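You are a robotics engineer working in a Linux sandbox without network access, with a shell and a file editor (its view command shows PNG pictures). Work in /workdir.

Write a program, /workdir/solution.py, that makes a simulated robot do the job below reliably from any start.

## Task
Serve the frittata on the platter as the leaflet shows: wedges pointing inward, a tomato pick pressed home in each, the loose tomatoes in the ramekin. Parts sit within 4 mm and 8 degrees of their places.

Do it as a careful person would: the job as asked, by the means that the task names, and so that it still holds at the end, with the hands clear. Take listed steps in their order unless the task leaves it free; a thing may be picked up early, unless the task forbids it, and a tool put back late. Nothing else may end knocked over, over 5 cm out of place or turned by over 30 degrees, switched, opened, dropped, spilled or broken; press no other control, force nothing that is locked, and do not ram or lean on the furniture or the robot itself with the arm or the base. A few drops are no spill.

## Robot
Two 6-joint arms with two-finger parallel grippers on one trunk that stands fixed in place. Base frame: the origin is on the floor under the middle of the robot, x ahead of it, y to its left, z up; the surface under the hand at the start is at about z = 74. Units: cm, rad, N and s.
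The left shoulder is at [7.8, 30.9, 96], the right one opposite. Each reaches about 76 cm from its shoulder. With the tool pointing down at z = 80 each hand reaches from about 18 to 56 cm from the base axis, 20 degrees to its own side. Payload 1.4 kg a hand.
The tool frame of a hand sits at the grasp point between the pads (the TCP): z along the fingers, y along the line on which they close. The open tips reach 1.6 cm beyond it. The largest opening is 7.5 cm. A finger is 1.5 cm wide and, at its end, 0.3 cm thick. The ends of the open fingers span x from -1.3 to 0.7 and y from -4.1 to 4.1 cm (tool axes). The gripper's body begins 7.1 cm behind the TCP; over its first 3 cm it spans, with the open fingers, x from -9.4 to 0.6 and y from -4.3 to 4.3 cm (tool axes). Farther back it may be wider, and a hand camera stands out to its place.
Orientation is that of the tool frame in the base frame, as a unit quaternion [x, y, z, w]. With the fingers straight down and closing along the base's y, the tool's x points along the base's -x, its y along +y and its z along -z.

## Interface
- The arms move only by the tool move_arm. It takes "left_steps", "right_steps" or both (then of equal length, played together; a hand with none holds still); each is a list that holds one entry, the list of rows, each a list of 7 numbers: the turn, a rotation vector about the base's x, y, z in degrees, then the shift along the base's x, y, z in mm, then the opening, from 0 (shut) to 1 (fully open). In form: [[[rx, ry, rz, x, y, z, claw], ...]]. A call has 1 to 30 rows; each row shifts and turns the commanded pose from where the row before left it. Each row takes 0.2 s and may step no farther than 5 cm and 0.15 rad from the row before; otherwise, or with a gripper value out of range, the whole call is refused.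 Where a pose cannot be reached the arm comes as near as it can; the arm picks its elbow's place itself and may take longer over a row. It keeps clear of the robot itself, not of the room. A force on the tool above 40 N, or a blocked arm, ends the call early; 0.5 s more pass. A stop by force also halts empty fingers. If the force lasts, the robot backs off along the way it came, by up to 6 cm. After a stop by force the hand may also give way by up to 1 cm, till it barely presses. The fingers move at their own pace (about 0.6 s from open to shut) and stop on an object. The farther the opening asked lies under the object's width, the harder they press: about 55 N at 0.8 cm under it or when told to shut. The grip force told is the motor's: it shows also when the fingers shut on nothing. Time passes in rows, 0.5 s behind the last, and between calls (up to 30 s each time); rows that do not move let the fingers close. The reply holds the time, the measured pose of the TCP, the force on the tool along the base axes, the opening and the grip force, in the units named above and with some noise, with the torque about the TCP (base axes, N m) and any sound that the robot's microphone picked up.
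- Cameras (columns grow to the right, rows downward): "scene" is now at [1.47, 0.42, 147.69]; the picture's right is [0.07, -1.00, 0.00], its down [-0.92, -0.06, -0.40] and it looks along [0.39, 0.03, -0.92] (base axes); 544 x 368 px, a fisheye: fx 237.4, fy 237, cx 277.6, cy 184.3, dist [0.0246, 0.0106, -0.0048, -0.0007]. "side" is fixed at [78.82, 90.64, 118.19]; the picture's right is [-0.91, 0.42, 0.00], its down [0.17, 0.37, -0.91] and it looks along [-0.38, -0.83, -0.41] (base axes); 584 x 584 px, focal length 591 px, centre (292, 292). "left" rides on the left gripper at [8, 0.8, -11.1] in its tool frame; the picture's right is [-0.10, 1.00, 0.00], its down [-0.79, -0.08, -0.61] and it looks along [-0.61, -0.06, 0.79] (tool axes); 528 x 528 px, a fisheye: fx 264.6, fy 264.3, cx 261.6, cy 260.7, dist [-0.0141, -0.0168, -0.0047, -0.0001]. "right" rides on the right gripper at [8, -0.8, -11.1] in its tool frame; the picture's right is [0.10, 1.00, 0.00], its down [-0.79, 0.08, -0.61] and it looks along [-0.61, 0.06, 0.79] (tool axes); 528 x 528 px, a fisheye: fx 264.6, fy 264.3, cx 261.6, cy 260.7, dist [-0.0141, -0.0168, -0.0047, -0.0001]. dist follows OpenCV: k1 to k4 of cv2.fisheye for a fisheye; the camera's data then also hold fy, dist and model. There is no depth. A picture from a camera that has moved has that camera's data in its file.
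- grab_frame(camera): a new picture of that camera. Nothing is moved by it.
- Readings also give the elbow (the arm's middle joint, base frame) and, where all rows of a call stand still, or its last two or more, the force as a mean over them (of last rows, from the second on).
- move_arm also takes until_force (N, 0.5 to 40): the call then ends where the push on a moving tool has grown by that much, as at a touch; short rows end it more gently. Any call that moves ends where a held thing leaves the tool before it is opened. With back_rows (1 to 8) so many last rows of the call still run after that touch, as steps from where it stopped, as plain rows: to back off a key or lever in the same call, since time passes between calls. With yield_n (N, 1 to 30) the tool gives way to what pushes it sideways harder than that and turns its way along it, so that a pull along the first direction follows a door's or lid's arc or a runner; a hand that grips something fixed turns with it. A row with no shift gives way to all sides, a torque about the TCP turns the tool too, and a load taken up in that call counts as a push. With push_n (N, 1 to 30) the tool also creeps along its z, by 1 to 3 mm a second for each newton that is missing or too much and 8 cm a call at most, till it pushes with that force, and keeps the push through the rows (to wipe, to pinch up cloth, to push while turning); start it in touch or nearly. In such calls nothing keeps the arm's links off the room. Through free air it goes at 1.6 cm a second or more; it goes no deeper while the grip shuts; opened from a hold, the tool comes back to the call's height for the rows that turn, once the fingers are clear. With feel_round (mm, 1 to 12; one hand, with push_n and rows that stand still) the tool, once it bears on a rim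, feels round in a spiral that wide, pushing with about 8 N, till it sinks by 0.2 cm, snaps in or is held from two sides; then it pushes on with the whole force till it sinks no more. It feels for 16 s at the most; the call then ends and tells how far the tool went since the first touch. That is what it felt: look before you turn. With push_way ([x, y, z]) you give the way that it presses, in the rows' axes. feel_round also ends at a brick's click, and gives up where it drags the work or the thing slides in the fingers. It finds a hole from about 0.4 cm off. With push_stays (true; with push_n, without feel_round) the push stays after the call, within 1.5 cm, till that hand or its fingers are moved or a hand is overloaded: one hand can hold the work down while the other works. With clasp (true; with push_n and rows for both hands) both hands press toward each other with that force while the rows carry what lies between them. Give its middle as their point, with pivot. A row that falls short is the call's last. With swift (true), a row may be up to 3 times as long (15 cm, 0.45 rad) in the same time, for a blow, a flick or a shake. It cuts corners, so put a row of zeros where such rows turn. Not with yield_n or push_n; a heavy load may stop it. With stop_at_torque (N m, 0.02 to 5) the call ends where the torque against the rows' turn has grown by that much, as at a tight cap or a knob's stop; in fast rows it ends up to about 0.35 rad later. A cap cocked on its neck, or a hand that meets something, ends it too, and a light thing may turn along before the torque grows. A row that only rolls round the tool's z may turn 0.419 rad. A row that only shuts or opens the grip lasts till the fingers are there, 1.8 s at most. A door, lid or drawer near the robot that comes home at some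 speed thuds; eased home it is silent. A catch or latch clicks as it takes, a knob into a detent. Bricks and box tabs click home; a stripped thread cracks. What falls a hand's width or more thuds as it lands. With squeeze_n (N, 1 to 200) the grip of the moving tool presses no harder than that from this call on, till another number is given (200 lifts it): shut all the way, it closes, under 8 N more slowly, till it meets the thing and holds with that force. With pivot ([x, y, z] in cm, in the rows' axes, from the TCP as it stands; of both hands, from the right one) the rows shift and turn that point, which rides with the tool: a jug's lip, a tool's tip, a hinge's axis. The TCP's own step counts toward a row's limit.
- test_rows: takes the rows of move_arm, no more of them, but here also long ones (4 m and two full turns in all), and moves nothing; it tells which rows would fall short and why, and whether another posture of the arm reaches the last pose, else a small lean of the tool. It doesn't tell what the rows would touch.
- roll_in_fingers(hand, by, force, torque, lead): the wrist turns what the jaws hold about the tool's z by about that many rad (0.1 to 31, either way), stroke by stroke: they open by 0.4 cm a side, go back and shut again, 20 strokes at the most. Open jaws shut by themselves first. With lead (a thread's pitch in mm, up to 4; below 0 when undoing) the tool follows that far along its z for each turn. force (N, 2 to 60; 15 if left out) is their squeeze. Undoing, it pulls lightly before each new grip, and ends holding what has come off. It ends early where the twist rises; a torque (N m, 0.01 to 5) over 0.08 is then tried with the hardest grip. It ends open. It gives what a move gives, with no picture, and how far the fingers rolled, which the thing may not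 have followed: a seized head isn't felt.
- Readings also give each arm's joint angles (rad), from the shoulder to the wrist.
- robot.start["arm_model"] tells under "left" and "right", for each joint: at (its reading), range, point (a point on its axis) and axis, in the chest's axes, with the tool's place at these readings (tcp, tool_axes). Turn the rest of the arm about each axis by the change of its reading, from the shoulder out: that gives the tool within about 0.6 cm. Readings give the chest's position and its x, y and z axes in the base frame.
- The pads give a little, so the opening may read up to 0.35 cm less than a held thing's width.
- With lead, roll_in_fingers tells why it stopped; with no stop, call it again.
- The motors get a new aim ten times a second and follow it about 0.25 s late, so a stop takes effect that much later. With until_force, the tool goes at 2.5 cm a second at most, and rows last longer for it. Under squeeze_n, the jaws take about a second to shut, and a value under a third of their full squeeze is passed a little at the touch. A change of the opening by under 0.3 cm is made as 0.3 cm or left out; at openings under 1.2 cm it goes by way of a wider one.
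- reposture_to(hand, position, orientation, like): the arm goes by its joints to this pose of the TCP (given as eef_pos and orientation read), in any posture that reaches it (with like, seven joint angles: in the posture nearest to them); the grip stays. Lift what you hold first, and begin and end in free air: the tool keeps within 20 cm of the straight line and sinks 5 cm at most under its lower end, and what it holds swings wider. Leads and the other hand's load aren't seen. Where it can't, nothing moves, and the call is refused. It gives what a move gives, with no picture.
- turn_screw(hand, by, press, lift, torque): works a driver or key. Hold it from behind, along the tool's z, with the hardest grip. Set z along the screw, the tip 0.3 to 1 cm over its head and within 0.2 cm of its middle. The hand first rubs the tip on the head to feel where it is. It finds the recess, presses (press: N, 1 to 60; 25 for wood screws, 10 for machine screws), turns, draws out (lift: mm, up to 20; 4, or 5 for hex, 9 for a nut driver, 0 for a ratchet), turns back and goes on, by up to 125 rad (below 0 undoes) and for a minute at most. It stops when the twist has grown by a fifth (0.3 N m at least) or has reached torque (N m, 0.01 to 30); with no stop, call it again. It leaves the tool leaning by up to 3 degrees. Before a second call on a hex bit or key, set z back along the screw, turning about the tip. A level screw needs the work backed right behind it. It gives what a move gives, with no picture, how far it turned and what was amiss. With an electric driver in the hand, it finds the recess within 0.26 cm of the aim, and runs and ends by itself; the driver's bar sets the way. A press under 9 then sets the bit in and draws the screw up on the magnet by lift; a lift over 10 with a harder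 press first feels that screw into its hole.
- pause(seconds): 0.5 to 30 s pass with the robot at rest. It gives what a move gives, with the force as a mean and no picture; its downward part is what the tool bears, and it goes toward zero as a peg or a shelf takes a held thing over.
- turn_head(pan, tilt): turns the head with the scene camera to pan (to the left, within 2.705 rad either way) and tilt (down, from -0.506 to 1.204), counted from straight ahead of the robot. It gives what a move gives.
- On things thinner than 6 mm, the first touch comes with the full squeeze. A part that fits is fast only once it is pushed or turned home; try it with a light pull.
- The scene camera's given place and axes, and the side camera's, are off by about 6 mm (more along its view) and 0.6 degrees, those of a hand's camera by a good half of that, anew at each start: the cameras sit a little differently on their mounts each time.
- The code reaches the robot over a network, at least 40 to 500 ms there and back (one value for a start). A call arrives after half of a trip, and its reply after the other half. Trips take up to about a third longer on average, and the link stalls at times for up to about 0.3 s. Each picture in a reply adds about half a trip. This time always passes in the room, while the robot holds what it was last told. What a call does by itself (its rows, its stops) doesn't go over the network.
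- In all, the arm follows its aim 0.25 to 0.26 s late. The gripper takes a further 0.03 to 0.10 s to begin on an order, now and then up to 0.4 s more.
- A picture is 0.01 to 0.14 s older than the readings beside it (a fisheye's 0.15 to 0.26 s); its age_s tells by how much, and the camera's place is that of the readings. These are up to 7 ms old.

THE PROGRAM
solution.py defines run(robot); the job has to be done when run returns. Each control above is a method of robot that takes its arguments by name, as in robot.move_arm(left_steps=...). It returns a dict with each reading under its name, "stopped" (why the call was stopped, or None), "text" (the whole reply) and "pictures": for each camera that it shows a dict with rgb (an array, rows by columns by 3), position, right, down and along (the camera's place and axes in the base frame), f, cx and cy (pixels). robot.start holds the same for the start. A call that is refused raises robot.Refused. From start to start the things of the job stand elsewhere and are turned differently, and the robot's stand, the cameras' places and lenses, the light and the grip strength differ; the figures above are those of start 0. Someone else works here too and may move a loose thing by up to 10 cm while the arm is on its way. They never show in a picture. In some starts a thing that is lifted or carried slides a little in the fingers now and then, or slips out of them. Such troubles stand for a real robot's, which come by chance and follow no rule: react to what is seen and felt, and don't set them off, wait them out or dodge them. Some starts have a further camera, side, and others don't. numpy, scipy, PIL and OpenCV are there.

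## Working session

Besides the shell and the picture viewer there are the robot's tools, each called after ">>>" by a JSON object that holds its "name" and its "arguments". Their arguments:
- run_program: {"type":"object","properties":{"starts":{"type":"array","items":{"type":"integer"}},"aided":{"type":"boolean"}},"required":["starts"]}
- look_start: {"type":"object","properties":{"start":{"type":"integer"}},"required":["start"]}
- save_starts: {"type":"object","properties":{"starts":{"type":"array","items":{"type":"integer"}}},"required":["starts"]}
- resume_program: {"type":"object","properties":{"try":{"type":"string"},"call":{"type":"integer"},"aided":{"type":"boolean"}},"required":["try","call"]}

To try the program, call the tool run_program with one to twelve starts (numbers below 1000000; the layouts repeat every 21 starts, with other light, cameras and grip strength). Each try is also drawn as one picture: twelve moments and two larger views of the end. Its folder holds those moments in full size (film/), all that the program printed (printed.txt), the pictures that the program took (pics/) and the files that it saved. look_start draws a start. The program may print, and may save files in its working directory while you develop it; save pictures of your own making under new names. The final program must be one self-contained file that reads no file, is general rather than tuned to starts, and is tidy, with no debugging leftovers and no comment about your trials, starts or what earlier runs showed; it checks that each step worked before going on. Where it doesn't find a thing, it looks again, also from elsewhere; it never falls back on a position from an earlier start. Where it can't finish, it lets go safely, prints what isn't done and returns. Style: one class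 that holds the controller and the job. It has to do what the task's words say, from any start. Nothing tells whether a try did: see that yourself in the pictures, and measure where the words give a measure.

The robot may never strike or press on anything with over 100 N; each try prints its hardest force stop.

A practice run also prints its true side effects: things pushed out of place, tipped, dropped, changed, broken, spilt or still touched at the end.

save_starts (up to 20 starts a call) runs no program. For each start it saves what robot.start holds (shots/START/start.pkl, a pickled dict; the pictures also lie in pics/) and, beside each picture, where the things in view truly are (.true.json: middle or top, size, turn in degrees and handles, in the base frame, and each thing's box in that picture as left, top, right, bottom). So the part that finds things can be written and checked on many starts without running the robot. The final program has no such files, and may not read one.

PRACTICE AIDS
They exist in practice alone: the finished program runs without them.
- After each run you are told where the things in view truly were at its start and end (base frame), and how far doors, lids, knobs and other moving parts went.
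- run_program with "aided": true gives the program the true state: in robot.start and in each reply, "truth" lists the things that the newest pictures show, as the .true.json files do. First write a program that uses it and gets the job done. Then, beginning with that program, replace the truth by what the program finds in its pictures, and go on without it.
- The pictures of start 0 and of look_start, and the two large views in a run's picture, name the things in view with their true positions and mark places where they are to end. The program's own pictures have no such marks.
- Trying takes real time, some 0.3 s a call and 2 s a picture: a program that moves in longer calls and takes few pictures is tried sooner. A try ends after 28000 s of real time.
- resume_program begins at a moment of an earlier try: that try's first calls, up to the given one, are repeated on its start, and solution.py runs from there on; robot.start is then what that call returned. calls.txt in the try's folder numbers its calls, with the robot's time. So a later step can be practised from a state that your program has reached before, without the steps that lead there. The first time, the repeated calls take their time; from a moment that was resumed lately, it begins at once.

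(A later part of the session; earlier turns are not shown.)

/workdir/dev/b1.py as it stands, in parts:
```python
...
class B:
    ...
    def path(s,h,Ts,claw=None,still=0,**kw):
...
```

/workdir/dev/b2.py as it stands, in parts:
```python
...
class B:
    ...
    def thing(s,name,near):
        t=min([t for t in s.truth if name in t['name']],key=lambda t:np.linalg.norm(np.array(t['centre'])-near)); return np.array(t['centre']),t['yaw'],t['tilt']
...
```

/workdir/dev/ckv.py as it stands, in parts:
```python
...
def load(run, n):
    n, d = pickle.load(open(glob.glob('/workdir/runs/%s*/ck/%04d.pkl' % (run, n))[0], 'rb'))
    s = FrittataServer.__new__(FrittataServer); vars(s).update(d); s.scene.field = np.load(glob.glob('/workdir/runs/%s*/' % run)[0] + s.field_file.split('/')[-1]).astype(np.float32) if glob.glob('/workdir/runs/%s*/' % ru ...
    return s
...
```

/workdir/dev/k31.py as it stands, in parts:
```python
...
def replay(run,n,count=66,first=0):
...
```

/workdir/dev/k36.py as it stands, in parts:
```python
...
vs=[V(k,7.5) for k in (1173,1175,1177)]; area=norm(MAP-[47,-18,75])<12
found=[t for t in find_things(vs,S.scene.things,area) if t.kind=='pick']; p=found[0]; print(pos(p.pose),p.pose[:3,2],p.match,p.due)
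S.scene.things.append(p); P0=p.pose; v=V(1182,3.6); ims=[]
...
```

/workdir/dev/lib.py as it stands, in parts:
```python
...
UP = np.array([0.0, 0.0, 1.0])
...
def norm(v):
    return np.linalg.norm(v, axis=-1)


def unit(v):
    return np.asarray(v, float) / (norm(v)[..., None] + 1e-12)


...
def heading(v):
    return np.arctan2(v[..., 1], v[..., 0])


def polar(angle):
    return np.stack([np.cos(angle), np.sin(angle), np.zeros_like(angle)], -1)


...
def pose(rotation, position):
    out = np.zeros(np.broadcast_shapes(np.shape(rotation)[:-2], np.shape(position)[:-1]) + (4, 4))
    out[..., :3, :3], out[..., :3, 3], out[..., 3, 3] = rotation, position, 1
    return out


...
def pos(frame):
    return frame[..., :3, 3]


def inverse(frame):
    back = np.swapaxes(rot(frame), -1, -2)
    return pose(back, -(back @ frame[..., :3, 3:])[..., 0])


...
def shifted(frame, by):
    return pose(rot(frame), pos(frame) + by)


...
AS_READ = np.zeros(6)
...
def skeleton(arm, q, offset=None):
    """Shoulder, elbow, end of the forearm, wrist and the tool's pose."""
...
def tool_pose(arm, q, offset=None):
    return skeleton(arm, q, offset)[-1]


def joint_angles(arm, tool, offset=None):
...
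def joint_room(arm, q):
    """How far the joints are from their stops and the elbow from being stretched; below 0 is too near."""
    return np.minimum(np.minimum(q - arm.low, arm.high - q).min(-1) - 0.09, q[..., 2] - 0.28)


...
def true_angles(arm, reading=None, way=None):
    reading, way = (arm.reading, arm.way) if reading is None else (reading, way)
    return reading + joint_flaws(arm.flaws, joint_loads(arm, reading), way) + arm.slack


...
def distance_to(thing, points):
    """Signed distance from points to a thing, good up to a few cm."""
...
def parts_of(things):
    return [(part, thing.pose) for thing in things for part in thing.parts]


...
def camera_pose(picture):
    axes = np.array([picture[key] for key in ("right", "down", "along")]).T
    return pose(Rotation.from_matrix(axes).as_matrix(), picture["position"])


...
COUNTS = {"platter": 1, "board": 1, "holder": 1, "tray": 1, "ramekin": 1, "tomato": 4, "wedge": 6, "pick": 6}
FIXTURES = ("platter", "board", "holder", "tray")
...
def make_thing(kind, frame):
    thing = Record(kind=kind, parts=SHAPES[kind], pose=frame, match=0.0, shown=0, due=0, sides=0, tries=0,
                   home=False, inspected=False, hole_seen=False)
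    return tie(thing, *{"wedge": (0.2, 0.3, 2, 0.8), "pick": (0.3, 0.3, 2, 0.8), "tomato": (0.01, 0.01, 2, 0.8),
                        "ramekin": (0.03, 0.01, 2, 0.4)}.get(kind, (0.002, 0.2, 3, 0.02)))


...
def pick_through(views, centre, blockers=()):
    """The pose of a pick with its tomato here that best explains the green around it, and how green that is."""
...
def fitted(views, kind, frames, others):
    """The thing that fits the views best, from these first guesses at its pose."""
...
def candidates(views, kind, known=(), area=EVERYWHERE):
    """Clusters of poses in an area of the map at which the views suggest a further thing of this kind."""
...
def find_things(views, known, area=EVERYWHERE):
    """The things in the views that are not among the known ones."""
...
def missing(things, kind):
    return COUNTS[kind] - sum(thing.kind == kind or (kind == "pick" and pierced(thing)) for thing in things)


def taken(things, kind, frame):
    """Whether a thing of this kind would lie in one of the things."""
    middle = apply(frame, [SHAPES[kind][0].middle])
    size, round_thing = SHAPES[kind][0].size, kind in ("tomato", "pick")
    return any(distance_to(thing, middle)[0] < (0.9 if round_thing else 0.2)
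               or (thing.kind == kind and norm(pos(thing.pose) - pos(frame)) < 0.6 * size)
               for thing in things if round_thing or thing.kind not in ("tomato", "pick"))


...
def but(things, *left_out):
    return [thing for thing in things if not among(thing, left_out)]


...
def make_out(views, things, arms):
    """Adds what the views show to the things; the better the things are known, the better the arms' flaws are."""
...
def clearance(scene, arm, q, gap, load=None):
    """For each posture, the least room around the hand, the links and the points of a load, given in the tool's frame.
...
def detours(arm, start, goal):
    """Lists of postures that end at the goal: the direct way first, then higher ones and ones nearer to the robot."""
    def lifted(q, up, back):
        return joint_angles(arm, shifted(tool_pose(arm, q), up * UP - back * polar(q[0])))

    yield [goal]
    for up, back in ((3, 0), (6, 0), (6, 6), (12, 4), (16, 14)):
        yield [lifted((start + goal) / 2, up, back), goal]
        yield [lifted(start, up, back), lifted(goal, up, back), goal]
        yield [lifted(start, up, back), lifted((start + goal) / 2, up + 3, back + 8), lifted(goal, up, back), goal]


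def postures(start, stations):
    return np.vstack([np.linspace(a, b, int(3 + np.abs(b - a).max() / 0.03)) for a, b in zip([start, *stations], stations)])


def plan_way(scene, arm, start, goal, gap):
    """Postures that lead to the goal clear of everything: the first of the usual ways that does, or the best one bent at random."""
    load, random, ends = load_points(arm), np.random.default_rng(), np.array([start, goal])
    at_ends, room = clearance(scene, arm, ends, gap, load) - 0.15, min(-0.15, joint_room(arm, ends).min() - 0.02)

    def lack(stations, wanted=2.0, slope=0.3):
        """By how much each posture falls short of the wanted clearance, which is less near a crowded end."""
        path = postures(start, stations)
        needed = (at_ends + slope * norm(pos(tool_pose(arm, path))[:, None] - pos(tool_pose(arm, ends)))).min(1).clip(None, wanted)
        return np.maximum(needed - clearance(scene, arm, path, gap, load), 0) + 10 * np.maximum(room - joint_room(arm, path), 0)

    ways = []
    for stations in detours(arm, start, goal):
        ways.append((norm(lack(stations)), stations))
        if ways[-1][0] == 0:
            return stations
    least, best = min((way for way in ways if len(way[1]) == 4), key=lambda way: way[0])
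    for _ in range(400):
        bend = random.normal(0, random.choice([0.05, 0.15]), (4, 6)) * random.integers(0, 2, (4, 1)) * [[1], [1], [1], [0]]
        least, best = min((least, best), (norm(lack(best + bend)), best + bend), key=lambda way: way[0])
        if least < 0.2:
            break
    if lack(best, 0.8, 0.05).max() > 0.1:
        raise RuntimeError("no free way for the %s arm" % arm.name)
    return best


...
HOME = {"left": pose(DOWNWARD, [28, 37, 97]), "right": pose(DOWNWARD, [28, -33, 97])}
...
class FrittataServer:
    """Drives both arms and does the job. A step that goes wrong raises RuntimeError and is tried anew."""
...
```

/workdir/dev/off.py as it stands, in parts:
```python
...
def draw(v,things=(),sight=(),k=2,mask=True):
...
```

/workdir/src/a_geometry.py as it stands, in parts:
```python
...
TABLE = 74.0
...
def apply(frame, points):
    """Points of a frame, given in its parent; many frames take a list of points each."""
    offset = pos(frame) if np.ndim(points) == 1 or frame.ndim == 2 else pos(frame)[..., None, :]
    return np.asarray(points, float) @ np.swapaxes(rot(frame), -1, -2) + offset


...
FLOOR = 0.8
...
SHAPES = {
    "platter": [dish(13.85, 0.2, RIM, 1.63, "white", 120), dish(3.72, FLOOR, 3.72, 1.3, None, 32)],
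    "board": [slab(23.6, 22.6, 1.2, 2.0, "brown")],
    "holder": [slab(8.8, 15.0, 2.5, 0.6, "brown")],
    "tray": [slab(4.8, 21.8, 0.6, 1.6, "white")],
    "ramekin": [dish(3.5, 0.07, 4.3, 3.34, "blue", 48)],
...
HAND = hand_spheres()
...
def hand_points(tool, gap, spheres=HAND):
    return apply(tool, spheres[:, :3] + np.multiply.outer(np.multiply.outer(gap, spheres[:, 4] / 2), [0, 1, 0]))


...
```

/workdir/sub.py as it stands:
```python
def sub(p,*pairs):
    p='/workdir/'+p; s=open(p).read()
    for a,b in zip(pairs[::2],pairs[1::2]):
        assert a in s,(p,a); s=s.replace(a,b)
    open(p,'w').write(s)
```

```bash
cd /workdir/dev; cat > k37.py <<'EOF'
from k31 import *
n=219; S,H=pickle.load(open(f'/tmp/S{n}.pkl','rb')); arm=S.right; S.scene.things=[]
def Q(k):
    pic=json.load(open(f'/workdir/runs/078_start{n}/pics/{k}_right.json')); return true_angles(arm,joint_angles(arm,camera_pose(pic)@inverse(arm.seat),AS_READ),np.zeros(6))
for a,b in ((899,905),(794,802),(876,882))[:2]:
    qa,qb=Q(a),Q(b); st=plan_way(S.scene,arm,qa,qb,4.); print(qa.round(2),qb.round(2),len(st),[int(4+np.abs(y-x).max()/.09) for x,y in zip([qa,*st],st)])
    P=postures(qa,st)
    for q in P[::len(P)//8]:
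        sk=skeleton(arm,q); print('   elbow',sk[1].round(),'end',sk[2].round(),'wrist',sk[3].round(),'tcp',pos(sk[4]).round(),'cam',pos(sk[4]@arm.seat).round(),'clr %.1f'%clearance(S.scene,arm,q[None],4.)[0])
EOF
OMP_NUM_THREADS=1 python k37.py
python - <<'EOF'
s=open('k36.py').read()
s=s.replace("found=[t for t in find_things(vs,S.scene.things,area) if t.kind=='pick']; p=found[0]; print(pos(p.pose),p.pose[:3,2],p.match,p.due)",
"""S.scene.things.append(S.platter); S.platter.pose=shifted(S.platter.pose,[42.4,6.3,S.platter.pose[2,3]]-pos(S.platter.pose))
for r in candidates(vs,'tomato',S.scene.things,area)[:3]:
    t=fitted(vs,'tomato',r,S.scene.things); fr,g=pick_through(vs,pos(t.pose),parts_of(S.scene.things)); print('cand',pos(t.pose),t.match,g,fr[:3,2])
    if norm(pos(t.pose)-[47.3,-18.3,75.2])<1.5: p=fitted(vs,'pick',[fr],S.scene.things); print(pos(p.pose),p.pose[:3,2],p.match,p.due,p.sides)""")
open('k36.py','w').write(s)
EOF
OMP_NUM_THREADS=1 python k36.py
```

```text
[ 0.1   0.31  2.32  0.31 -0.54  1.7 ] [-0.24  0.3   1.99  0.69 -0.39 -1.09] 4 [16, 18, 21, 13]
   elbow [ 16. -29. 121.] end [ 28. -28.  99.] wrist [ 30. -27.  92.] tcp [ 34. -39.  80.] cam [ 33. -40.  94.] clr 2.0
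   elbow [  1. -30. 122.] end [ 24. -28. 111.] wrist [ 26. -28. 103.] tcp [ 30. -40.  92.] cam [ 29. -41. 105.] clr 2.0
   elbow [-10. -31. 115.] end [ 15. -29. 118.] wrist [ 17. -29. 111.] tcp [ 20. -41.  99.] cam [ 19. -42. 112.] clr 2.0
   elbow [-12. -30. 113.] end [ 12. -30. 120.] wrist [ 14. -30. 113.] tcp [ 15. -41. 100.] cam [  8. -42. 112.] clr 2.0
   elbow [-14. -28. 111.] end [  9. -30. 122.] wrist [ 11. -30. 115.] tcp [ 10. -39. 100.] cam [  0. -37. 110.] clr 2.0
   elbow [-12. -27. 114.] end [ 12. -31. 123.] wrist [ 13. -31. 116.] tcp [ 12. -37. 100.] cam [  3. -30. 107.] clr 2.0
   elbow [ -8. -26. 117.] end [ 15. -32. 123.] wrist [ 17. -33. 115.] tcp [ 18. -36.  99.] cam [ 12. -25. 105.] clr 2.0
   elbow [ -3. -27. 120.] end [ 22. -34. 120.] wrist [ 23. -35. 113.] tcp [ 25. -37.  96.] cam [ 23. -26. 103.] clr 2.0
   elbow [ 12. -31. 122.] end [ 33. -37. 108.] wrist [ 34. -37. 101.] tcp [ 34. -40.  84.] cam [ 31. -28.  91.] clr 1.9
[ 0.27  0.46  2.2   0.47 -0.73  1.62] [-0.27  0.32  1.95  0.74 -0.22 -0.98] 4 [15, 18, 17, 12]
   elbow [ 19. -26. 120.] end [ 30. -23.  98.] wrist [ 30. -23.  90.] tcp [ 35. -37.  81.] cam [ 35. -35.  94.] clr 2.0
   elbow [  5. -30. 122.] end [ 26. -24. 109.] wrist [ 26. -24. 102.] tcp [ 31. -37.  91.] cam [ 31. -36. 105.] clr 2.0
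   elbow [ -7. -33. 117.] end [ 17. -26. 116.] wrist [ 18. -26. 109.] tcp [ 24. -38.  98.] cam [ 23. -39. 111.] clr 2.0
   elbow [-10. -32. 115.] end [ 15. -29. 117.] wrist [ 16. -29. 110.] tcp [ 16. -40.  97.] cam [ 12. -42. 110.] clr 2.0
   elbow [-12. -29. 113.] end [ 12. -30. 118.] wrist [ 13. -30. 110.] tcp [  9. -39.  96.] cam [  2. -38. 108.] clr 2.0
   elbow [-11. -27. 114.] end [ 13. -31. 119.] wrist [ 14. -31. 112.] tcp [  9. -36.  96.] cam [  1. -32. 107.] clr 2.0
   elbow [ -6. -27. 118.] end [ 18. -33. 121.] wrist [ 19. -33. 114.] tcp [ 16. -34.  97.] cam [ 10. -26. 106.] clr 2.0
   elbow [ -0. -28. 121.] end [ 24. -35. 120.] wrist [ 25. -35. 113.] tcp [ 25. -34.  96.] cam [ 21. -25. 105.] clr 2.0
   elbow [ 13. -32. 122.] end [ 33. -37. 108.] wrist [ 34. -38. 101.] tcp [ 34. -38.  84.] cam [ 30. -28.  92.] clr 2.0
cand [ 47.32 -18.3   75.07] 0.826530612244898 0.7861486235247731 [ 0.62  0.74 -0.26]
[ 47.37 -18.29  74.98] [ 0.69  0.71 -0.15] 0.9050632911392406 158 3
loose [ 47.34 -18.51  75.19] [ 0.69  0.7  -0.17] 0.9583333333333334 48
joint [ 47.28 -18.5   75.19] [ 0.71  0.69 -0.15] 0.9583333333333334 48
still [ 47.37 -18.3   74.97] [ 0.69  0.71 -0.15] 0.9787234042553191 47
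```

View /workdir/v/p221.png

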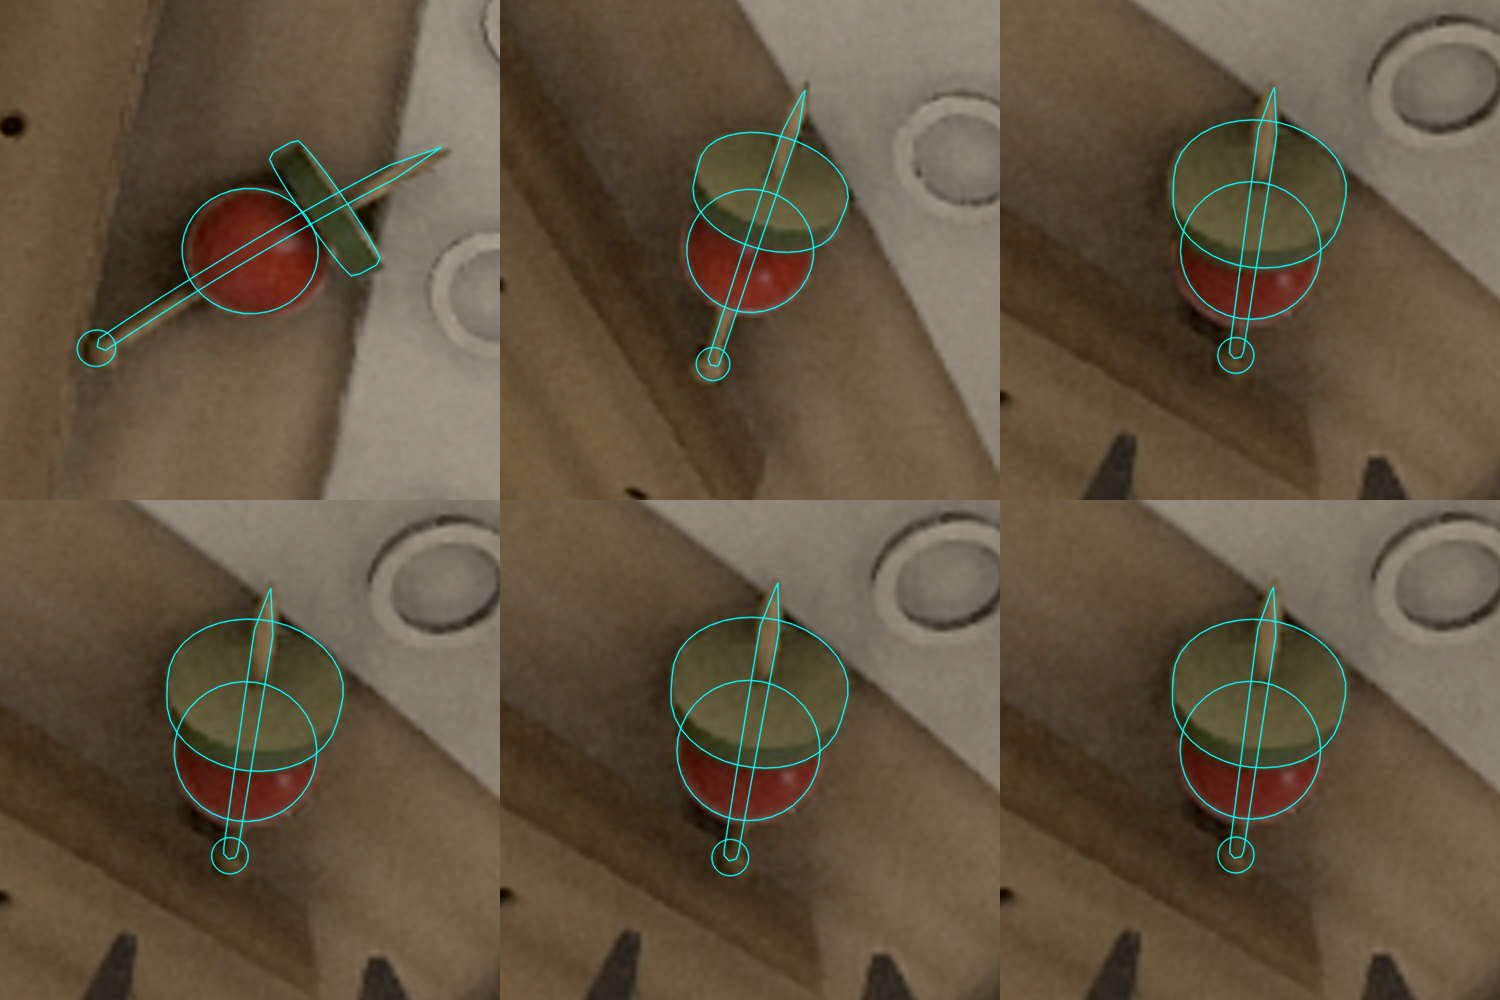

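```bash
cd /workdir/dev; cat >> k36.py <<'EOF'
for P in (P0,shifted(P0,[-.06,-.21,.21])):
    print([(t.kind,round(float(distance_to(t,pos(P)[None])[0]),2)) for t in S.scene.things if t is not p],taken(but(S.scene.things,p),'pick',P))
print([(t.kind,pos(t.pose).round(1),round(np.degrees(heading(t.pose[:3,0]))),round(t.match,2)) for t in S.scene.things])
ims=[draw(v,[t for t in S.scene.things if t.kind in('holder','tray')],k=1,mask=False) for v in vs]
ims2=[cv2.resize(cv2.imread('/workdir/shots/219/pics/000_side.png'),(528,528)),cv2.resize(cv2.imread('/workdir/shots/219/pics/000_right.png'),(528,528)),cv2.resize(cv2.imread('/workdir/runs/078_start219/film/10_1974s.png'),(528,528))]
cv2.imwrite('/workdir/v/p221.png',np.vstack([np.hstack(ims),np.hstack(ims2)]))
EOF
OMP_NUM_THREADS=1 python k36.py
```

```text
cand [ 47.32 -18.3   75.07] 0.826530612244898 0.7861486235247731 [ 0.62  0.74 -0.26]
[ 47.37 -18.29  74.98] [ 0.69  0.71 -0.15] 0.9050632911392406 158 3
loose [ 47.34 -18.51  75.19] [ 0.69  0.7  -0.17] 0.9583333333333334 48
joint [ 47.28 -18.5   75.19] [ 0.71  0.69 -0.15] 0.9583333333333334 48
still [ 47.37 -18.3   74.97] [ 0.69  0.71 -0.15] 0.9787234042553191 47
[('board', 41.27), ('holder', 2.54), ('tray', 1.02), ('platter', 10.37)] False
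[('board', 41.48), ('holder', 2.6), ('tray', 0.96), ('platter', 10.56)] False
[('board', array([53.4, 34.2, 74. ]), -1, np.float64(0.71)), ('holder', array([ 54.3, -20.1,  74. ]), 0, np.float64(0.93)), ('tray', array([ 43.9, -21.6,  74. ]), 0, np.float64(0.04)), ('platter', array([42.4,  6.3, 74. ]), 3, np.float64(0.43)), ('pick', array([ 47.4, -18.3,  75. ]), -115, np.float64(0.98))]
```

View /workdir/v/p221.png

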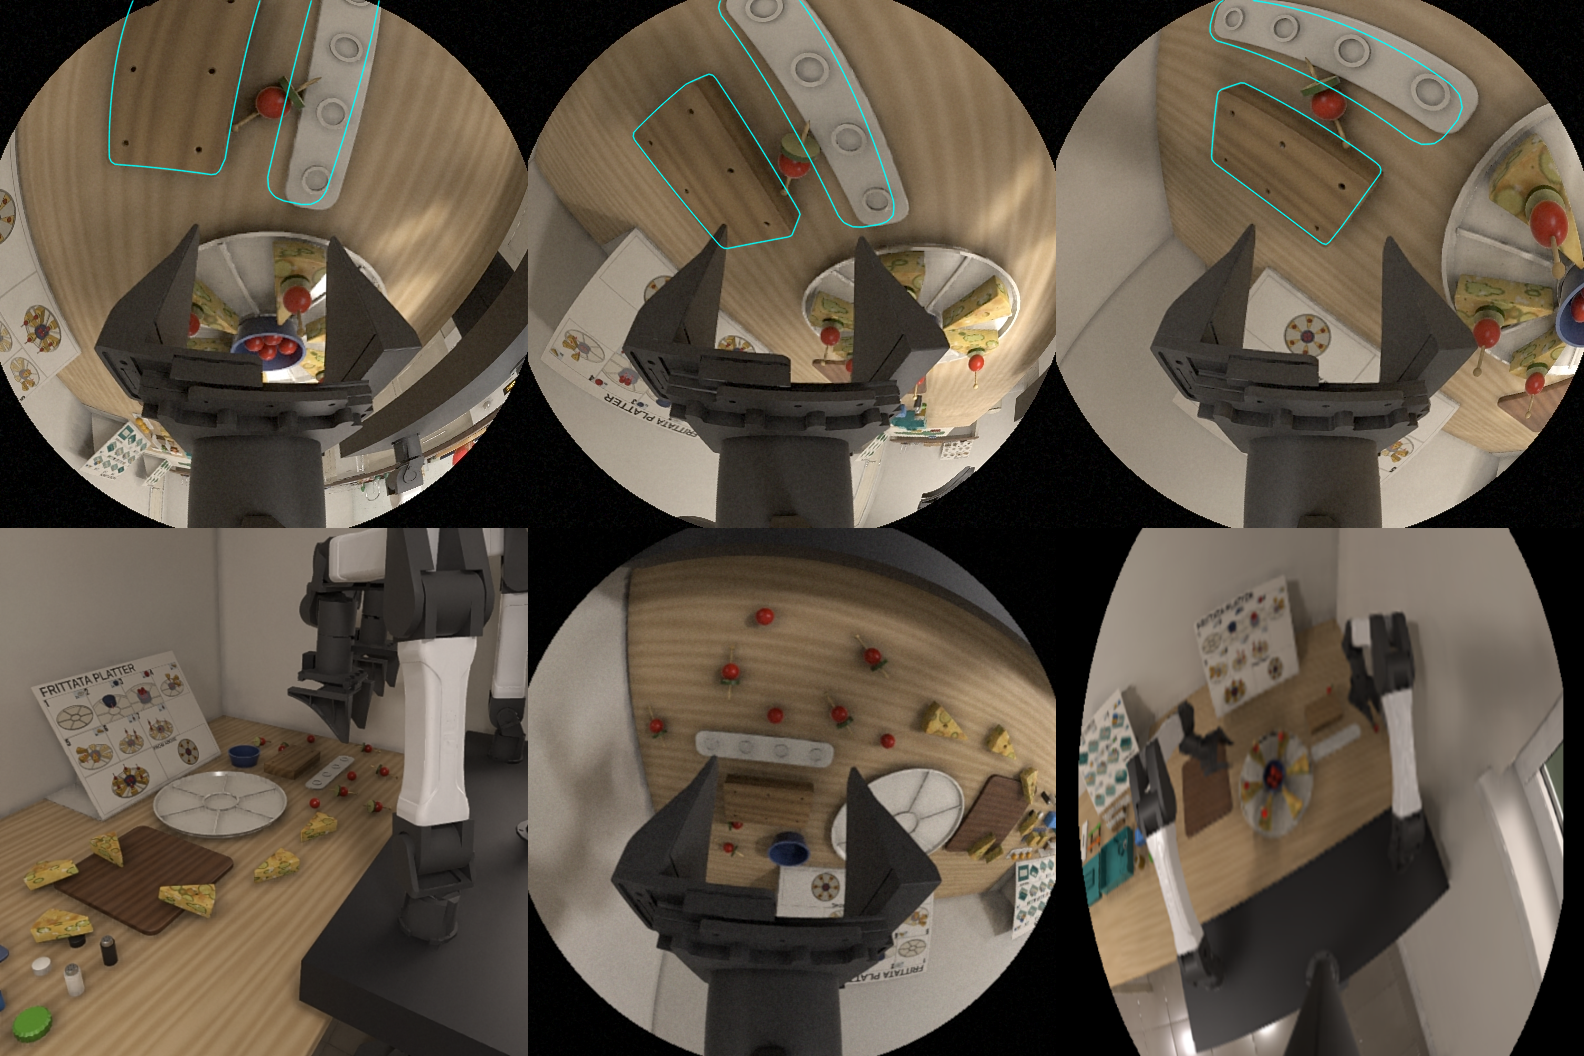

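```bash
cd /workdir; grep -n "def joint_room" -A12 src/*.py; grep -n "def strain" -A10 src/*.py; cp dev/lib.py dev/lib_old.py; cat > /tmp/e2.py <<'EOF'
from sub import sub
sub('src/b_wfind.py',
'''    """Whether a thing of this kind would lie in one of the things."""
''',
'''    """Whether a thing of this kind would lie in one of the things; board, holder and tray are known only roughly."""
''',
'''    return any(distance_to(thing, middle)[0] < (0.9 if round_thing else 0.2)
''',
'''    return any(distance_to(thing, middle)[0] < (0.9 if round_thing and thing.kind not in FIXTURES[1:] else 0.2)
''')
sub('src/d_plan.py',
'''    """Lists of postures that end at the goal: the direct way first, then higher ones and ones nearer to the robot."""
    def lifted(q, up, back):
        return joint_angles(arm, shifted(tool_pose(arm, q), up * UP - back * polar(q[0])))

    yield [goal]
    for up, back in ((3, 0), (6, 0), (6, 6), (12, 4), (16, 14)):
        yield [lifted((start + goal) / 2, up, back), goal]
        yield [lifted(start, up, back), lifted(goal, up, back), goal]
        yield [lifted(start, up, back), lifted((start + goal) / 2, up + 3, back + 8), lifted(goal, up, back), goal]
''',
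'''    """Lists of postures that end at the goal: the direct way first, then higher ones and ones nearer to the robot or its middle."""
    def lifted(q, up, back, inward):
        return joint_angles(arm, shifted(tool_pose(arm, q), up * UP - back * polar(q[0]) - inward * unit(arm.base * [0, 1, 0])))

    yield [goal]
    for up, back, inward in ((3, 0, 0), (6, 0, 0), (6, 6, 0), (12, 4, 0), (6, 0, 5), (12, 0, 10), (16, 14, 0)):
        first, last = lifted(start, up, back, inward), lifted(goal, up, back, inward)
        yield [lifted((start + goal) / 2, up, back, inward), goal]
        yield [first, last, goal]
        yield [first, lifted((start + goal) / 2, up + 3, 0 if inward else back + 8, 1.5 * inward), last, goal]


def wrist_reach(arm, q):
    """How far the wrist is from the axis of the first joint; near it, a small step of the hand swings the whole arm round."""
    return ((skeleton(arm, q)[3] - arm.base) * polar(q[..., 0])).sum(-1)
''',
'''room = clearance(scene, arm, ends, gap, load) - 0.15, min(-0.15, joint_room(arm, ends).min() - 0.02)
''',
'''room = clearance(scene, arm, ends, gap, load) - 0.15, min(-0.15, joint_room(arm, ends).min() - 0.02)
    reach = min(10, wrist_reach(arm, ends).min() - 1)
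''',
'''        return np.maximum(needed - clearance(scene, arm, path, gap, load), 0) + 10 * np.maximum(room - joint_room(arm, path), 0)
''',
'''        lacks = needed - clearance(scene, arm, path, gap, load), 10 * (room - joint_room(arm, path)), reach - wrist_reach(arm, path)
        return np.maximum(lacks, 0).sum(0)
''')
EOF
PYTHONPATH=. python /tmp/e2.py; ./mk.sh; cd dev; cat > k38.py <<'EOF'
from k31 import *
import lib_old,time
n=int(sys.argv[1]); S,H=pickle.load(open(f'/tmp/S{n}.pkl','rb'))
S.scene.things=[t for t in S.scene.things if t.kind in ('holder','tray','board')]
for arm in S.arms:
  fs=sorted((f for f in glob.glob(f'/workdir/runs/078_start{n}/pics/*{arm.name}.json') if '/000_' not in f),key=lambda f:int(os.path.basename(f).split('_')[0]))
  prev=None; cnt=0; rs=[]
  for f in fs[11:]:
    pic=json.load(open(f)); q=joint_angles(arm,camera_pose(pic)@inverse(arm.seat),AS_READ); q=true_angles(arm,q,np.zeros(6)); rs.append(wrist_reach(arm,q))
    if prev is not None and np.abs(q-prev).max()>0.35:
      home=joint_angles(arm,HOME[arm.name])
      for a,b in ((prev,q),(home,q)):
        out=[]; cnt+=1
        for L in (lib_old,lib):
            try:
                st=L.plan_way(S.scene,arm,a,b,5.0); P=postures(a,st); out.append((len(st),len(P),round(float(wrist_reach(arm,P).min()),1),round(float(clearance(S.scene,arm,P,5.).min()),1)))
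            except RuntimeError: out.append(None)
        if out[0]!=out[1] or None in out: print(os.path.basename(f),a is home,out)
    prev=q
  print(arm.name,cnt,'least wrist reach at pictures',np.sort(rs)[:5])
EOF
(OMP_NUM_THREADS=1 python k38.py 219 > /tmp/o1.txt 2>&1 &) ; OMP_NUM_THREADS=1 timeout 100 python k38.py 221; sleep 5; cat /tmp/o1.txt
```

```text
src/a_geometry.py:220:def joint_room(arm, q):
src/a_geometry.py-221-    """How far the joints are from their stops and the elbow from being stretched; below 0 is too near."""
src/a_geometry.py-222-    return np.minimum(np.minimum(q - arm.low, arm.high - q).min(-1) - 0.09, q[..., 2] - 0.28)
src/a_geometry.py-223-
src/a_geometry.py-224-
src/a_geometry.py-225-def joint_loads(arm, q):
src/a_geometry.py-226-    """The torque of gravity on each joint, in N m."""
src/a_geometry.py-227-    shoulder, elbow, end, wrist, tool = skeleton(arm, q, AS_READ)
src/a_geometry.py-228-    centres = np.array([(shoulder + elbow) / 2, (elbow + end) / 2, (end + wrist) / 2, wrist + rot(tool) @ [0.3, 0, 5.5]])
src/a_geometry.py-229-    weights = np.outer([1.3, 1.0, 0.45, 0.9], -0.0981 * UP)
src/a_geometry.py-230-    across = polar(q[0] + np.pi / 2)
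src/a_geometry.py-231-    side = about(2, q[0]) @ about(1, q[1:4].sum() - np.pi)[:, 0]
src/a_geometry.py-232-    hinges = [(shoulder, across, 0), (elbow, across, 1), (end, across, 2), (wrist, side, 3), (wrist, -tool[:3, 2], 3)]
src/d_plan.py:13:def strain(arm, q):
src/d_plan.py-14-    """What speaks against postures for coming near a joint's stop or the end of the reach; infinite beyond it.
src/d_plan.py-15-
src/d_plan.py-16-    A plan that is made with an empty hand keeps some room for how the grasp turns out.
src/d_plan.py-17-    """
src/d_plan.py-18-    room = joint_room(arm, q) + 0.05 * bool(arm.load)
src/d_plan.py-19-    return np.where(room < 0, np.inf, 12 * np.maximum(0.25 - room, 0) ** 2 + 5 * np.maximum(0.8 - q[..., 2], 0) ** 2)
src/d_plan.py-20-
src/d_plan.py-21-
src/d_plan.py-22-def crowding(room):
src/d_plan.py-23-    return np.where(room < 0.05, np.inf, 6 * np.maximum(0.8 - room, 0) ** 2)
2384 solution.py
315_left.json False [(2, 70, 17.6, 1.4), (3, 92, 21.7, 1.4)]
492_left.json True [(4, 87, 21.3, 1.8), (3, 72, 26.5, 1.8)]
496_left.json False [(4, 177, 32.0, 1.8), (2, 123, 52.8, 1.8)]
left 108 least wrist reach at pictures [21.71 25.15 29.2  29.31 29.44]
224_right.json False [(4, 95, 33.3, 0.1), (4, 113, 36.8, 0.1)]
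557_right.json True [(4, 89, 22.5, 0.6), (3, 75, 26.5, 0.6)]
619_right.json True [(4, 77, 18.8, 0.7), (4, 71, 18.8, 0.7)]
739_right.json True [(4, 51, 26.6, 0.0), (2, 41, 26.6, 0.0)]
801_right.json True [(4, 84, 23.6, 0.5), (2, 57, 26.6, 0.5)]
880_right.json True [(4, 62, 26.6, 1.7), (3, 61, 26.5, 1.7)]
887_right.json True [(4, 78, 19.8, 0.1), (3, 67, 26.5, 0.1)]
right 230 least wrist reach at pictures [22.   22.2  24.06 26.72 27.91]
703_left.json False [(4, 130, 19.2, 0.7), (4, 118, 22.0, 0.7)]
741_left.json False [(4, 91, 29.6, -1.0), (4, 86, 31.0, -1.0)]
left 104 least wrist reach at pictures [23.89 27.73 27.75 28.02 28.18]
341_right.json False [(2, 52, 35.0, 0.7), (3, 63, 47.2, 0.7)]
802_right.json False [(4, 180, 6.2, 1.6), (3, 117, 25.5, 1.6)]
802_right.json True [(4, 69, 15.7, 1.6), (2, 50, 26.6, 1.6)]
905_right.json False [(4, 168, 5.0, 1.7), (4, 126, 23.7, 1.7)]
905_right.json True [(4, 76, 20.7, 1.7), (2, 53, 26.6, 1.7)]
right 142 least wrist reach at pictures [20.56 21.36 22.04 23.72 24.54]
```

```bash
cd /workdir; python - <<'EOF'
import glob,json,os,numpy as np,cv2
def lst(n):
    calls=[l.split() for l in open(f'runs/078_start{n}/calls.txt')]
    fs=sorted((f for f in glob.glob(f'runs/078_start{n}/pics/*.json') if '/000_' not in f),key=lambda f:int(os.path.basename(f).split('_')[0]))
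    k=0;p=0;out=[]
    for c in calls:
        t=float(c[1])
        if c[3]=='grab_frame':
            P=json.load(open(fs[k])); out.append('[%s %s]'%(os.path.basename(fs[k])[:-9],','.join('%.0f'%x for x in P['position']))); k+=1
        else: out.append('%.1f'%(t-p))
        p=t
    return out
print(' '.join(lst(214)[300:680]))
EOF
```

```text
2.9 2.7 2.6 1.5 2.7 5.5 [352_ 43,-8,90] 3.6 [354_ 48,2,92] 8.1 [356_ 39,28,94] 3.9 [358_ 29,29,91] 6.6 [361_ 29,30,82] 2.9 2.7 1.8 0.9 1.4 0.8 [368_ 29,30,77] 2.9 6.7 4.8 [372_ 44,-8,84] 3.6 7.1 3.7 [376_ 26,58,83] 3.1 2.6 2.7 2.7 1.0 2.7 [384_ 25,59,83] 8.7 1.0 [387_r 44,6,87] 3.1 2.7 2.6 2.7 2.6 1.7 0.9 1.3 0.8 [397_r 45,6,82] 2.9 7.0 6.7 2.1 [403_r 42,-13,88] 3.0 [405_r 41,-10,88] 3.1 [407_r 41,-9,85] 3.0 2.7 2.7 1.0 2.7 3.1 [414_r 42,-16,93] 4.1 [416_r 37,-23,91] 3.7 [418_ 25,59,84] 2.9 2.6 1.9 0.8 1.4 0.8 [426_ 25,59,79] 2.9 4.2 6.7 6.7 1.6 [432_ 43,-6,85] 3.1 [434_ 41,-6,81] 2.9 1.9 2.6 7.1 4.9 [440_ 34,44,83] 3.1 2.7 2.6 2.7 1.0 2.7 [448_ 35,42,84] 3.2 [450_ 35,42,84] 2.8 2.7 2.6 1.9 0.9 0.8 0.9 [458_ 35,42,79] 2.9 6.9 5.6 [462_ 42,-5,84] 3.0 [464_ 42,-6,82] 3.0 2.9 2.6 2.7 2.8 2.7 1.5 2.6 4.0 [475_ 46,-2,93] 3.2 [477_ 42,-9,91] 8.2 5.3 [480_r 41,-11,86] 3.0 2.7 2.6 2.3 0.8 0.9 0.8 [488_r 40,-11,81] 3.0 2.6 [491_r 40,-11,83] 2.9 2.7 2.6 1.2 2.6 5.8 [499_r 49,-6,93] 3.7 [501_r 52,-13,89] 8.0 [503_ 57,36,93] 2.9 2.7 2.6 1.7 0.8 0.9 0.9 [511_ 58,35,89] 2.9 6.7 1.1 6.4 [516_ 38,-10,92] 2.9 [519_ 39,-9,90] 2.9 2.7 2.7 2.6 2.7 1.0 2.7 2.9 [528_ 40,-3,91] 6.9 3.0 [531_ 28,-10,92] 5.5 [533_ 45,21,90] 2.9 2.7 2.6 2.7 2.7 2.6 1.7 0.8 1.4 0.9 [544_ 45,21,85] 2.9 6.3 [548_ 43,18,89] 3.0 [550_ 44,18,86] 3.0 2.7 2.6 2.7 1.1 2.6 4.1 [558_ 44,2,93] 3.8 [560_ 36,8,92] 8.9 [562_ 61,29,94] 3.8 [564_ 66,37,89] 7.7 3.0 [567_ 61,16,82] 2.9 2.6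 2.8 2.6 2.7 2.7 1.6 1.4 1.3 0.9 [579_ 62,15,77] 2.9 7.1 5.2 [583_ 37,37,81] 3.0 2.7 2.7 2.7 1.1 2.6 [590_ 35,38,81] 5.2 [592_ 38,39,91] 2.9 2.7 1.8 0.9 1.3 0.9 [599_ 38,39,87] 2.9 6.8 5.0 [603_ 23,5,92] 2.9 [606_ 24,5,89] 3.0 2.6 2.7 2.7 2.6 1.1 2.6 4.3 [615_ 34,-3,94] 3.8 [617_ 31,7,91] 4.3 [619_ 24,5,92] 3.0 2.6 2.7 1.8 0.9 1.3 0.9 [627_ 24,4,88] 3.0 2.7 [630_ 24,5,89] 3.0 2.6 2.7 1.1 2.6 4.4 [637_ 33,-3,94] 3.9 [639_ 31,7,91] 5.1 1.0 1.0 1.0 [645_r 33,-34,91] 3.0 2.6 2.8 2.7 0.8 [651_r 33,-34,87] 2.9 5.3 5.7 6.7 2.5 [657_r 38,-22,98] [658_ 38,2,97] 3.4 5.3 2.9 1.2 0.9 [664_r 38,-22,98] [665_ 38,2,93] 7.6 2.6 3.9 [669_r 50,-17,89] 3.0 [671_r 49,-17,86] 3.0 2.6 2.7 1.8 1.9 1.8 1.5 [680_r 50,-17,83] 3.1 2.7 2.7 2.6 2.7 1.0 2.7 6.9 1.6 [690_r 50,-6,92] 3.7 [692_r 55,-12,90] 8.6 3.8 1.1 0.9 1.4 [698_r 43,-46,90] 2.9 2.6 1.1 [702_r 43,-46,85] 3.0 5.1 6.7 2.5 [707_r 39,-17,100] [708_ 37,7,100] 3.6 5.3 2.9 0.9 0.8 [715_r 39,-17,100] [716_ 37,7,96] 7.8 2.7 4.5 [720_r 45,-12,88] 3.0 [722_r 45,-12,85] 3.2 2.7 2.7 1.8 1.9 1.8 1.3 [730_r 45,-12,82] 3.0 2.8 2.6 2.7 2.7 1.0 2.7 6.7 0.9
```

```bash
cd /workdir; python - <<'EOF'
import cv2,numpy as np
ims=[cv2.imread(f'runs/078_start214/pics/{n}_left.png') for n in (372,426,432,434,440,464)]
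cv2.imwrite('v/s214.png',np.vstack([np.hstack(ims[:3]),np.hstack(ims[3:])]))
EOF
cd dev; cat > k39.py <<'EOF'
from k31 import *
import lib_old
for a in sys.argv[1:]:
    run,n=a.split(':'); n=int(n); res=[]
    S,views,T=replay(run,n,22); things=[]; make_out(views,things,S.arms)
    far=[(t.kind,pos(t.pose).round(1).tolist(),round(t.match,2)) for t in things if t.kind in('tomato','pick') and min(norm(np.array(u['centre'])-pos(t.pose)) for u in T)>1.0]
    print(n,{k:missing(things,k) for k in COUNTS if missing(things,k)},'unlisted:',far,flush=True)
EOF
(OMP_NUM_THREADS=1 python k39.py 078:214 078:219 078:221 075:200 075:201 075:202 075:203 > /tmp/o1.txt 2>&1 &) ; (OMP_NUM_THREADS=1 python k39.py 075:204 075:205 075:206 075:207 075:208 075:209 075:210 075:211 > /tmp/o2.txt 2>&1 &)
```

```text
(no output)
```

View /workdir/v/s214.png

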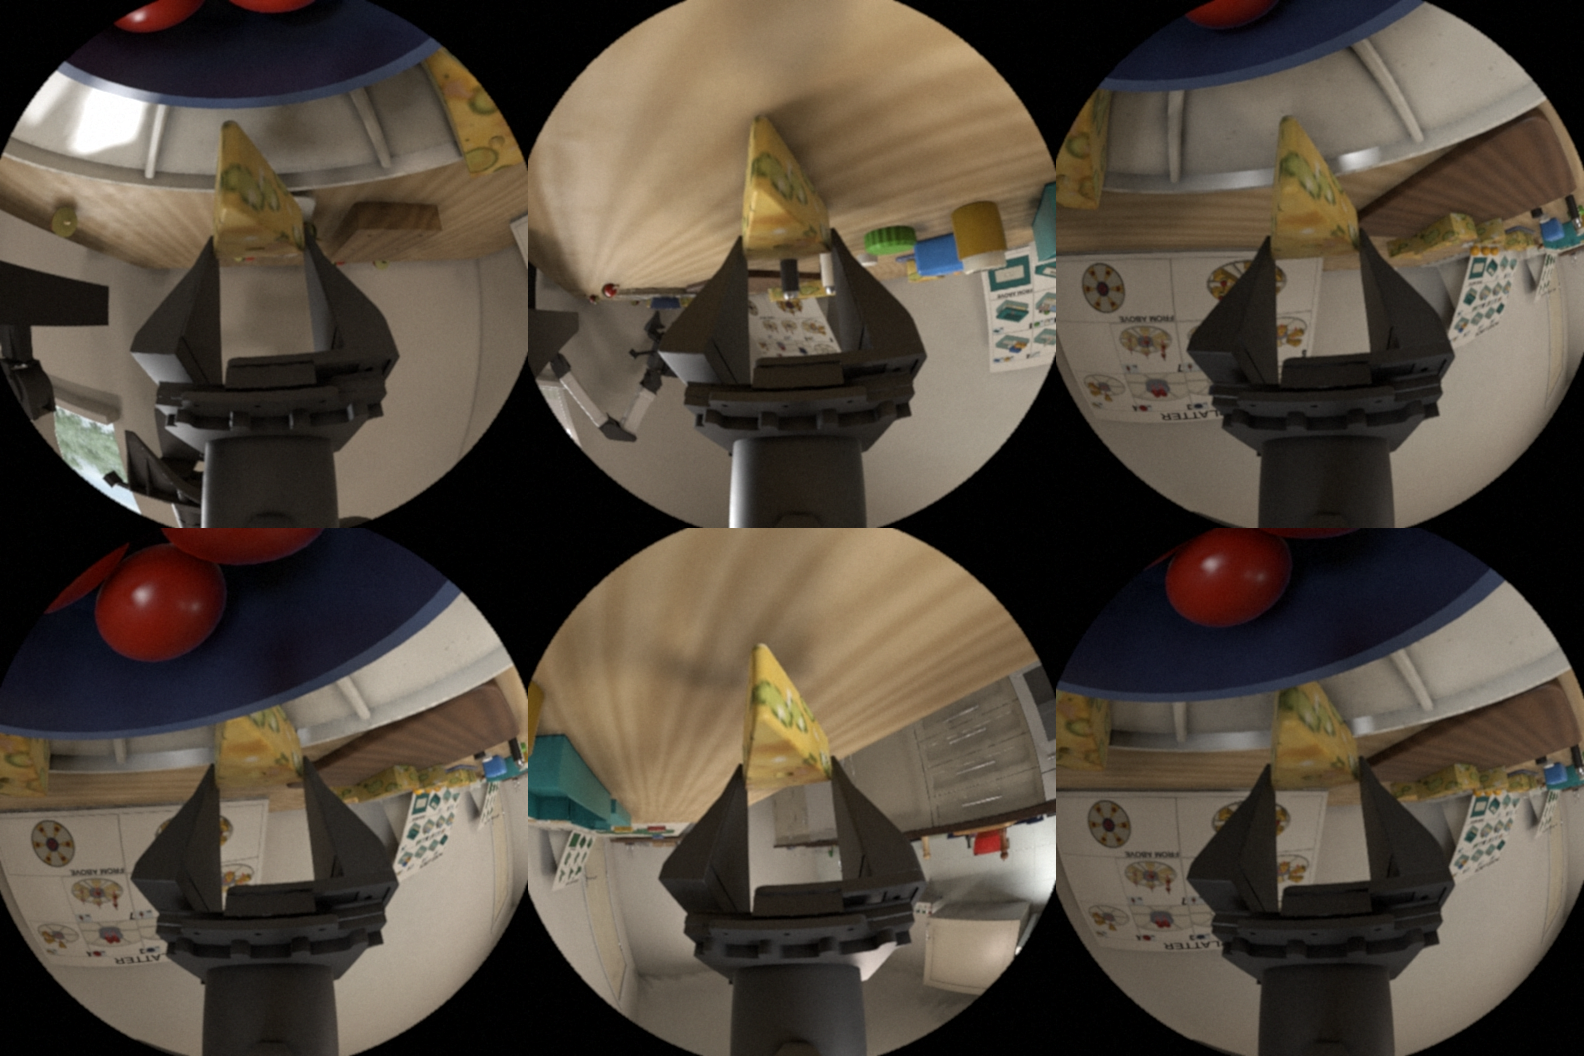

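```bash
cd /workdir; grep -n "^HAND" -B3 -A14 src/a_geometry.py; grep -n "def hand_points" -A10 src/a_geometry.py;  grep -n "def entry_room" -A12 src/d_plan.py; cd dev; cat > k40.py <<'EOF'
from k31 import *
st=pickle.load(open('/workdir/shots/214/start.pkl','rb')); S=FrittataServer(Record(start=st)); arm=S.left
for k in (434,464):
    pic=json.load(open(f'/workdir/runs/078_start214/pics/{k}_left.json')); q=joint_angles(arm,camera_pose(pic)@inverse(arm.seat),AS_READ); T=tool_pose(arm,true_angles(arm,q,np.zeros(6)))
    ram=make_thing('ramekin',pose(np.eye(3),[42.4,-7.6,TABLE+FLOOR])); print(pos(T).round(1),T[:3,2].round(2),pos(T@arm.seat).round(1),pos(arm.seat))
    for dz in (0,.9,1.6):
        P=hand_points(shifted(T,-dz*UP),4.5); d=distance_to(ram,P)-HAND[:,3]; i=d.argmin(); print(dz,d.min().round(2),apply(inverse(shifted(T,-dz*UP)),P[i]).round(1),HAND[i,3],'lowest',(P[:,2]-HAND[:,3]).min().round(1))
print(SHAPES['ramekin'][0].points[:,2].max()+TABLE+FLOOR)
EOF
python k40.py; cat /tmp/o1.txt /tmp/o2.txt
```

```text
16-from scipy.spatial import ConvexHull
17-from scipy.spatial.transform import Rotation
18-
19:HANDS = ("left", "right")
20-TABLE = 74.0
21-UP = np.array([0.0, 0.0, 1.0])
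22-DOWNWARD = np.diag([-1.0, 1.0, -1.0])
23-SECTOR = np.pi / 3
24-deg = np.radians
25-
26-
27-# ---------------------------------------------------------------- geometry
28-
29-def norm(v):
30-    return np.linalg.norm(v, axis=-1)
31-
32-
33-def unit(v):
--
358-    return np.array(rows + [(8.9, y, -12, 1.7, 0) for y in (-0.8, 0.8)])
359-
360-
361:HAND = hand_spheres()
362-FINGER_ENDS = HAND[HAND[:, 2] > 0]
363-
364-
365-def hand_points(tool, gap, spheres=HAND):
366-    return apply(tool, spheres[:, :3] + np.multiply.outer(np.multiply.outer(gap, spheres[:, 4] / 2), [0, 1, 0]))
367-
368-
369-def true_angles(arm, reading=None, way=None):
370-    reading, way = (arm.reading, arm.way) if reading is None else (reading, way)
371-    return reading + joint_flaws(arm.flaws, joint_loads(arm, reading), way) + arm.slack
372-
373-
374-def true_pose(arm):
375-    return tool_pose(arm, true_angles(arm))
365:def hand_points(tool, gap, spheres=HAND):
366-    return apply(tool, spheres[:, :3] + np.multiply.outer(np.multiply.outer(gap, spheres[:, 4] / 2), [0, 1, 0]))
367-
368-
369-def true_angles(arm, reading=None, way=None):
370-    reading, way = (arm.reading, arm.way) if reading is None else (reading, way)
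371-    return reading + joint_flaws(arm.flaws, joint_loads(arm, reading), way) + arm.slack
372-
373-
374-def true_pose(arm):
375-    return tool_pose(arm, true_angles(arm))
38:def entry_room(scene, arm, tools, gaps):
39-    """The least room around the hand on its way down to these poses; the fingertips alone rule out most of them."""
40-    gaps = gaps + np.zeros(len(tools))
41-    room = room_around(scene, hand_points(tools, gaps, FINGER_ENDS)).min(-1)
42-    for height in 0, 1, 2.5:
43-        k = room > -0.1
44-        room[k] = np.minimum(room[k], clearance(scene, arm, joint_angles(arm, backed(tools[k], height)), gaps[k]) + 0.15 * height)
45-    return room
46-
47-
48-def without(scene, *things):
49-    return Record(things=but(scene.things, *things), field=scene.field, lane=scene.lane)
50-
[53.1  0.3 77.5] [ 0.5   0.4  -0.77] [41.3 -5.8 81.1] [  8.07   0.84 -11.14]
0 1.79 [  8.9   0.8 -12. ] 1.7 lowest 75.6
0.9 1.03 [  8.9   0.8 -12. ] 1.7 lowest 74.7
1.6 0.49 [  8.9   0.8 -12. ] 1.7 lowest 74.0
[53.9 -0.2 78.4] [ 0.54  0.36 -0.76] [41.9 -6.1 81.8] [  8.07   0.84 -11.14]
0 2.65 [  8.9   0.8 -12. ] 1.7 lowest 76.7
0.9 1.91 [  8.9   0.8 -12. ] 1.7 lowest 75.8
1.6 1.39 [  8.9   0.8 -12. ] 1.7 lowest 75.1
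78.14
```

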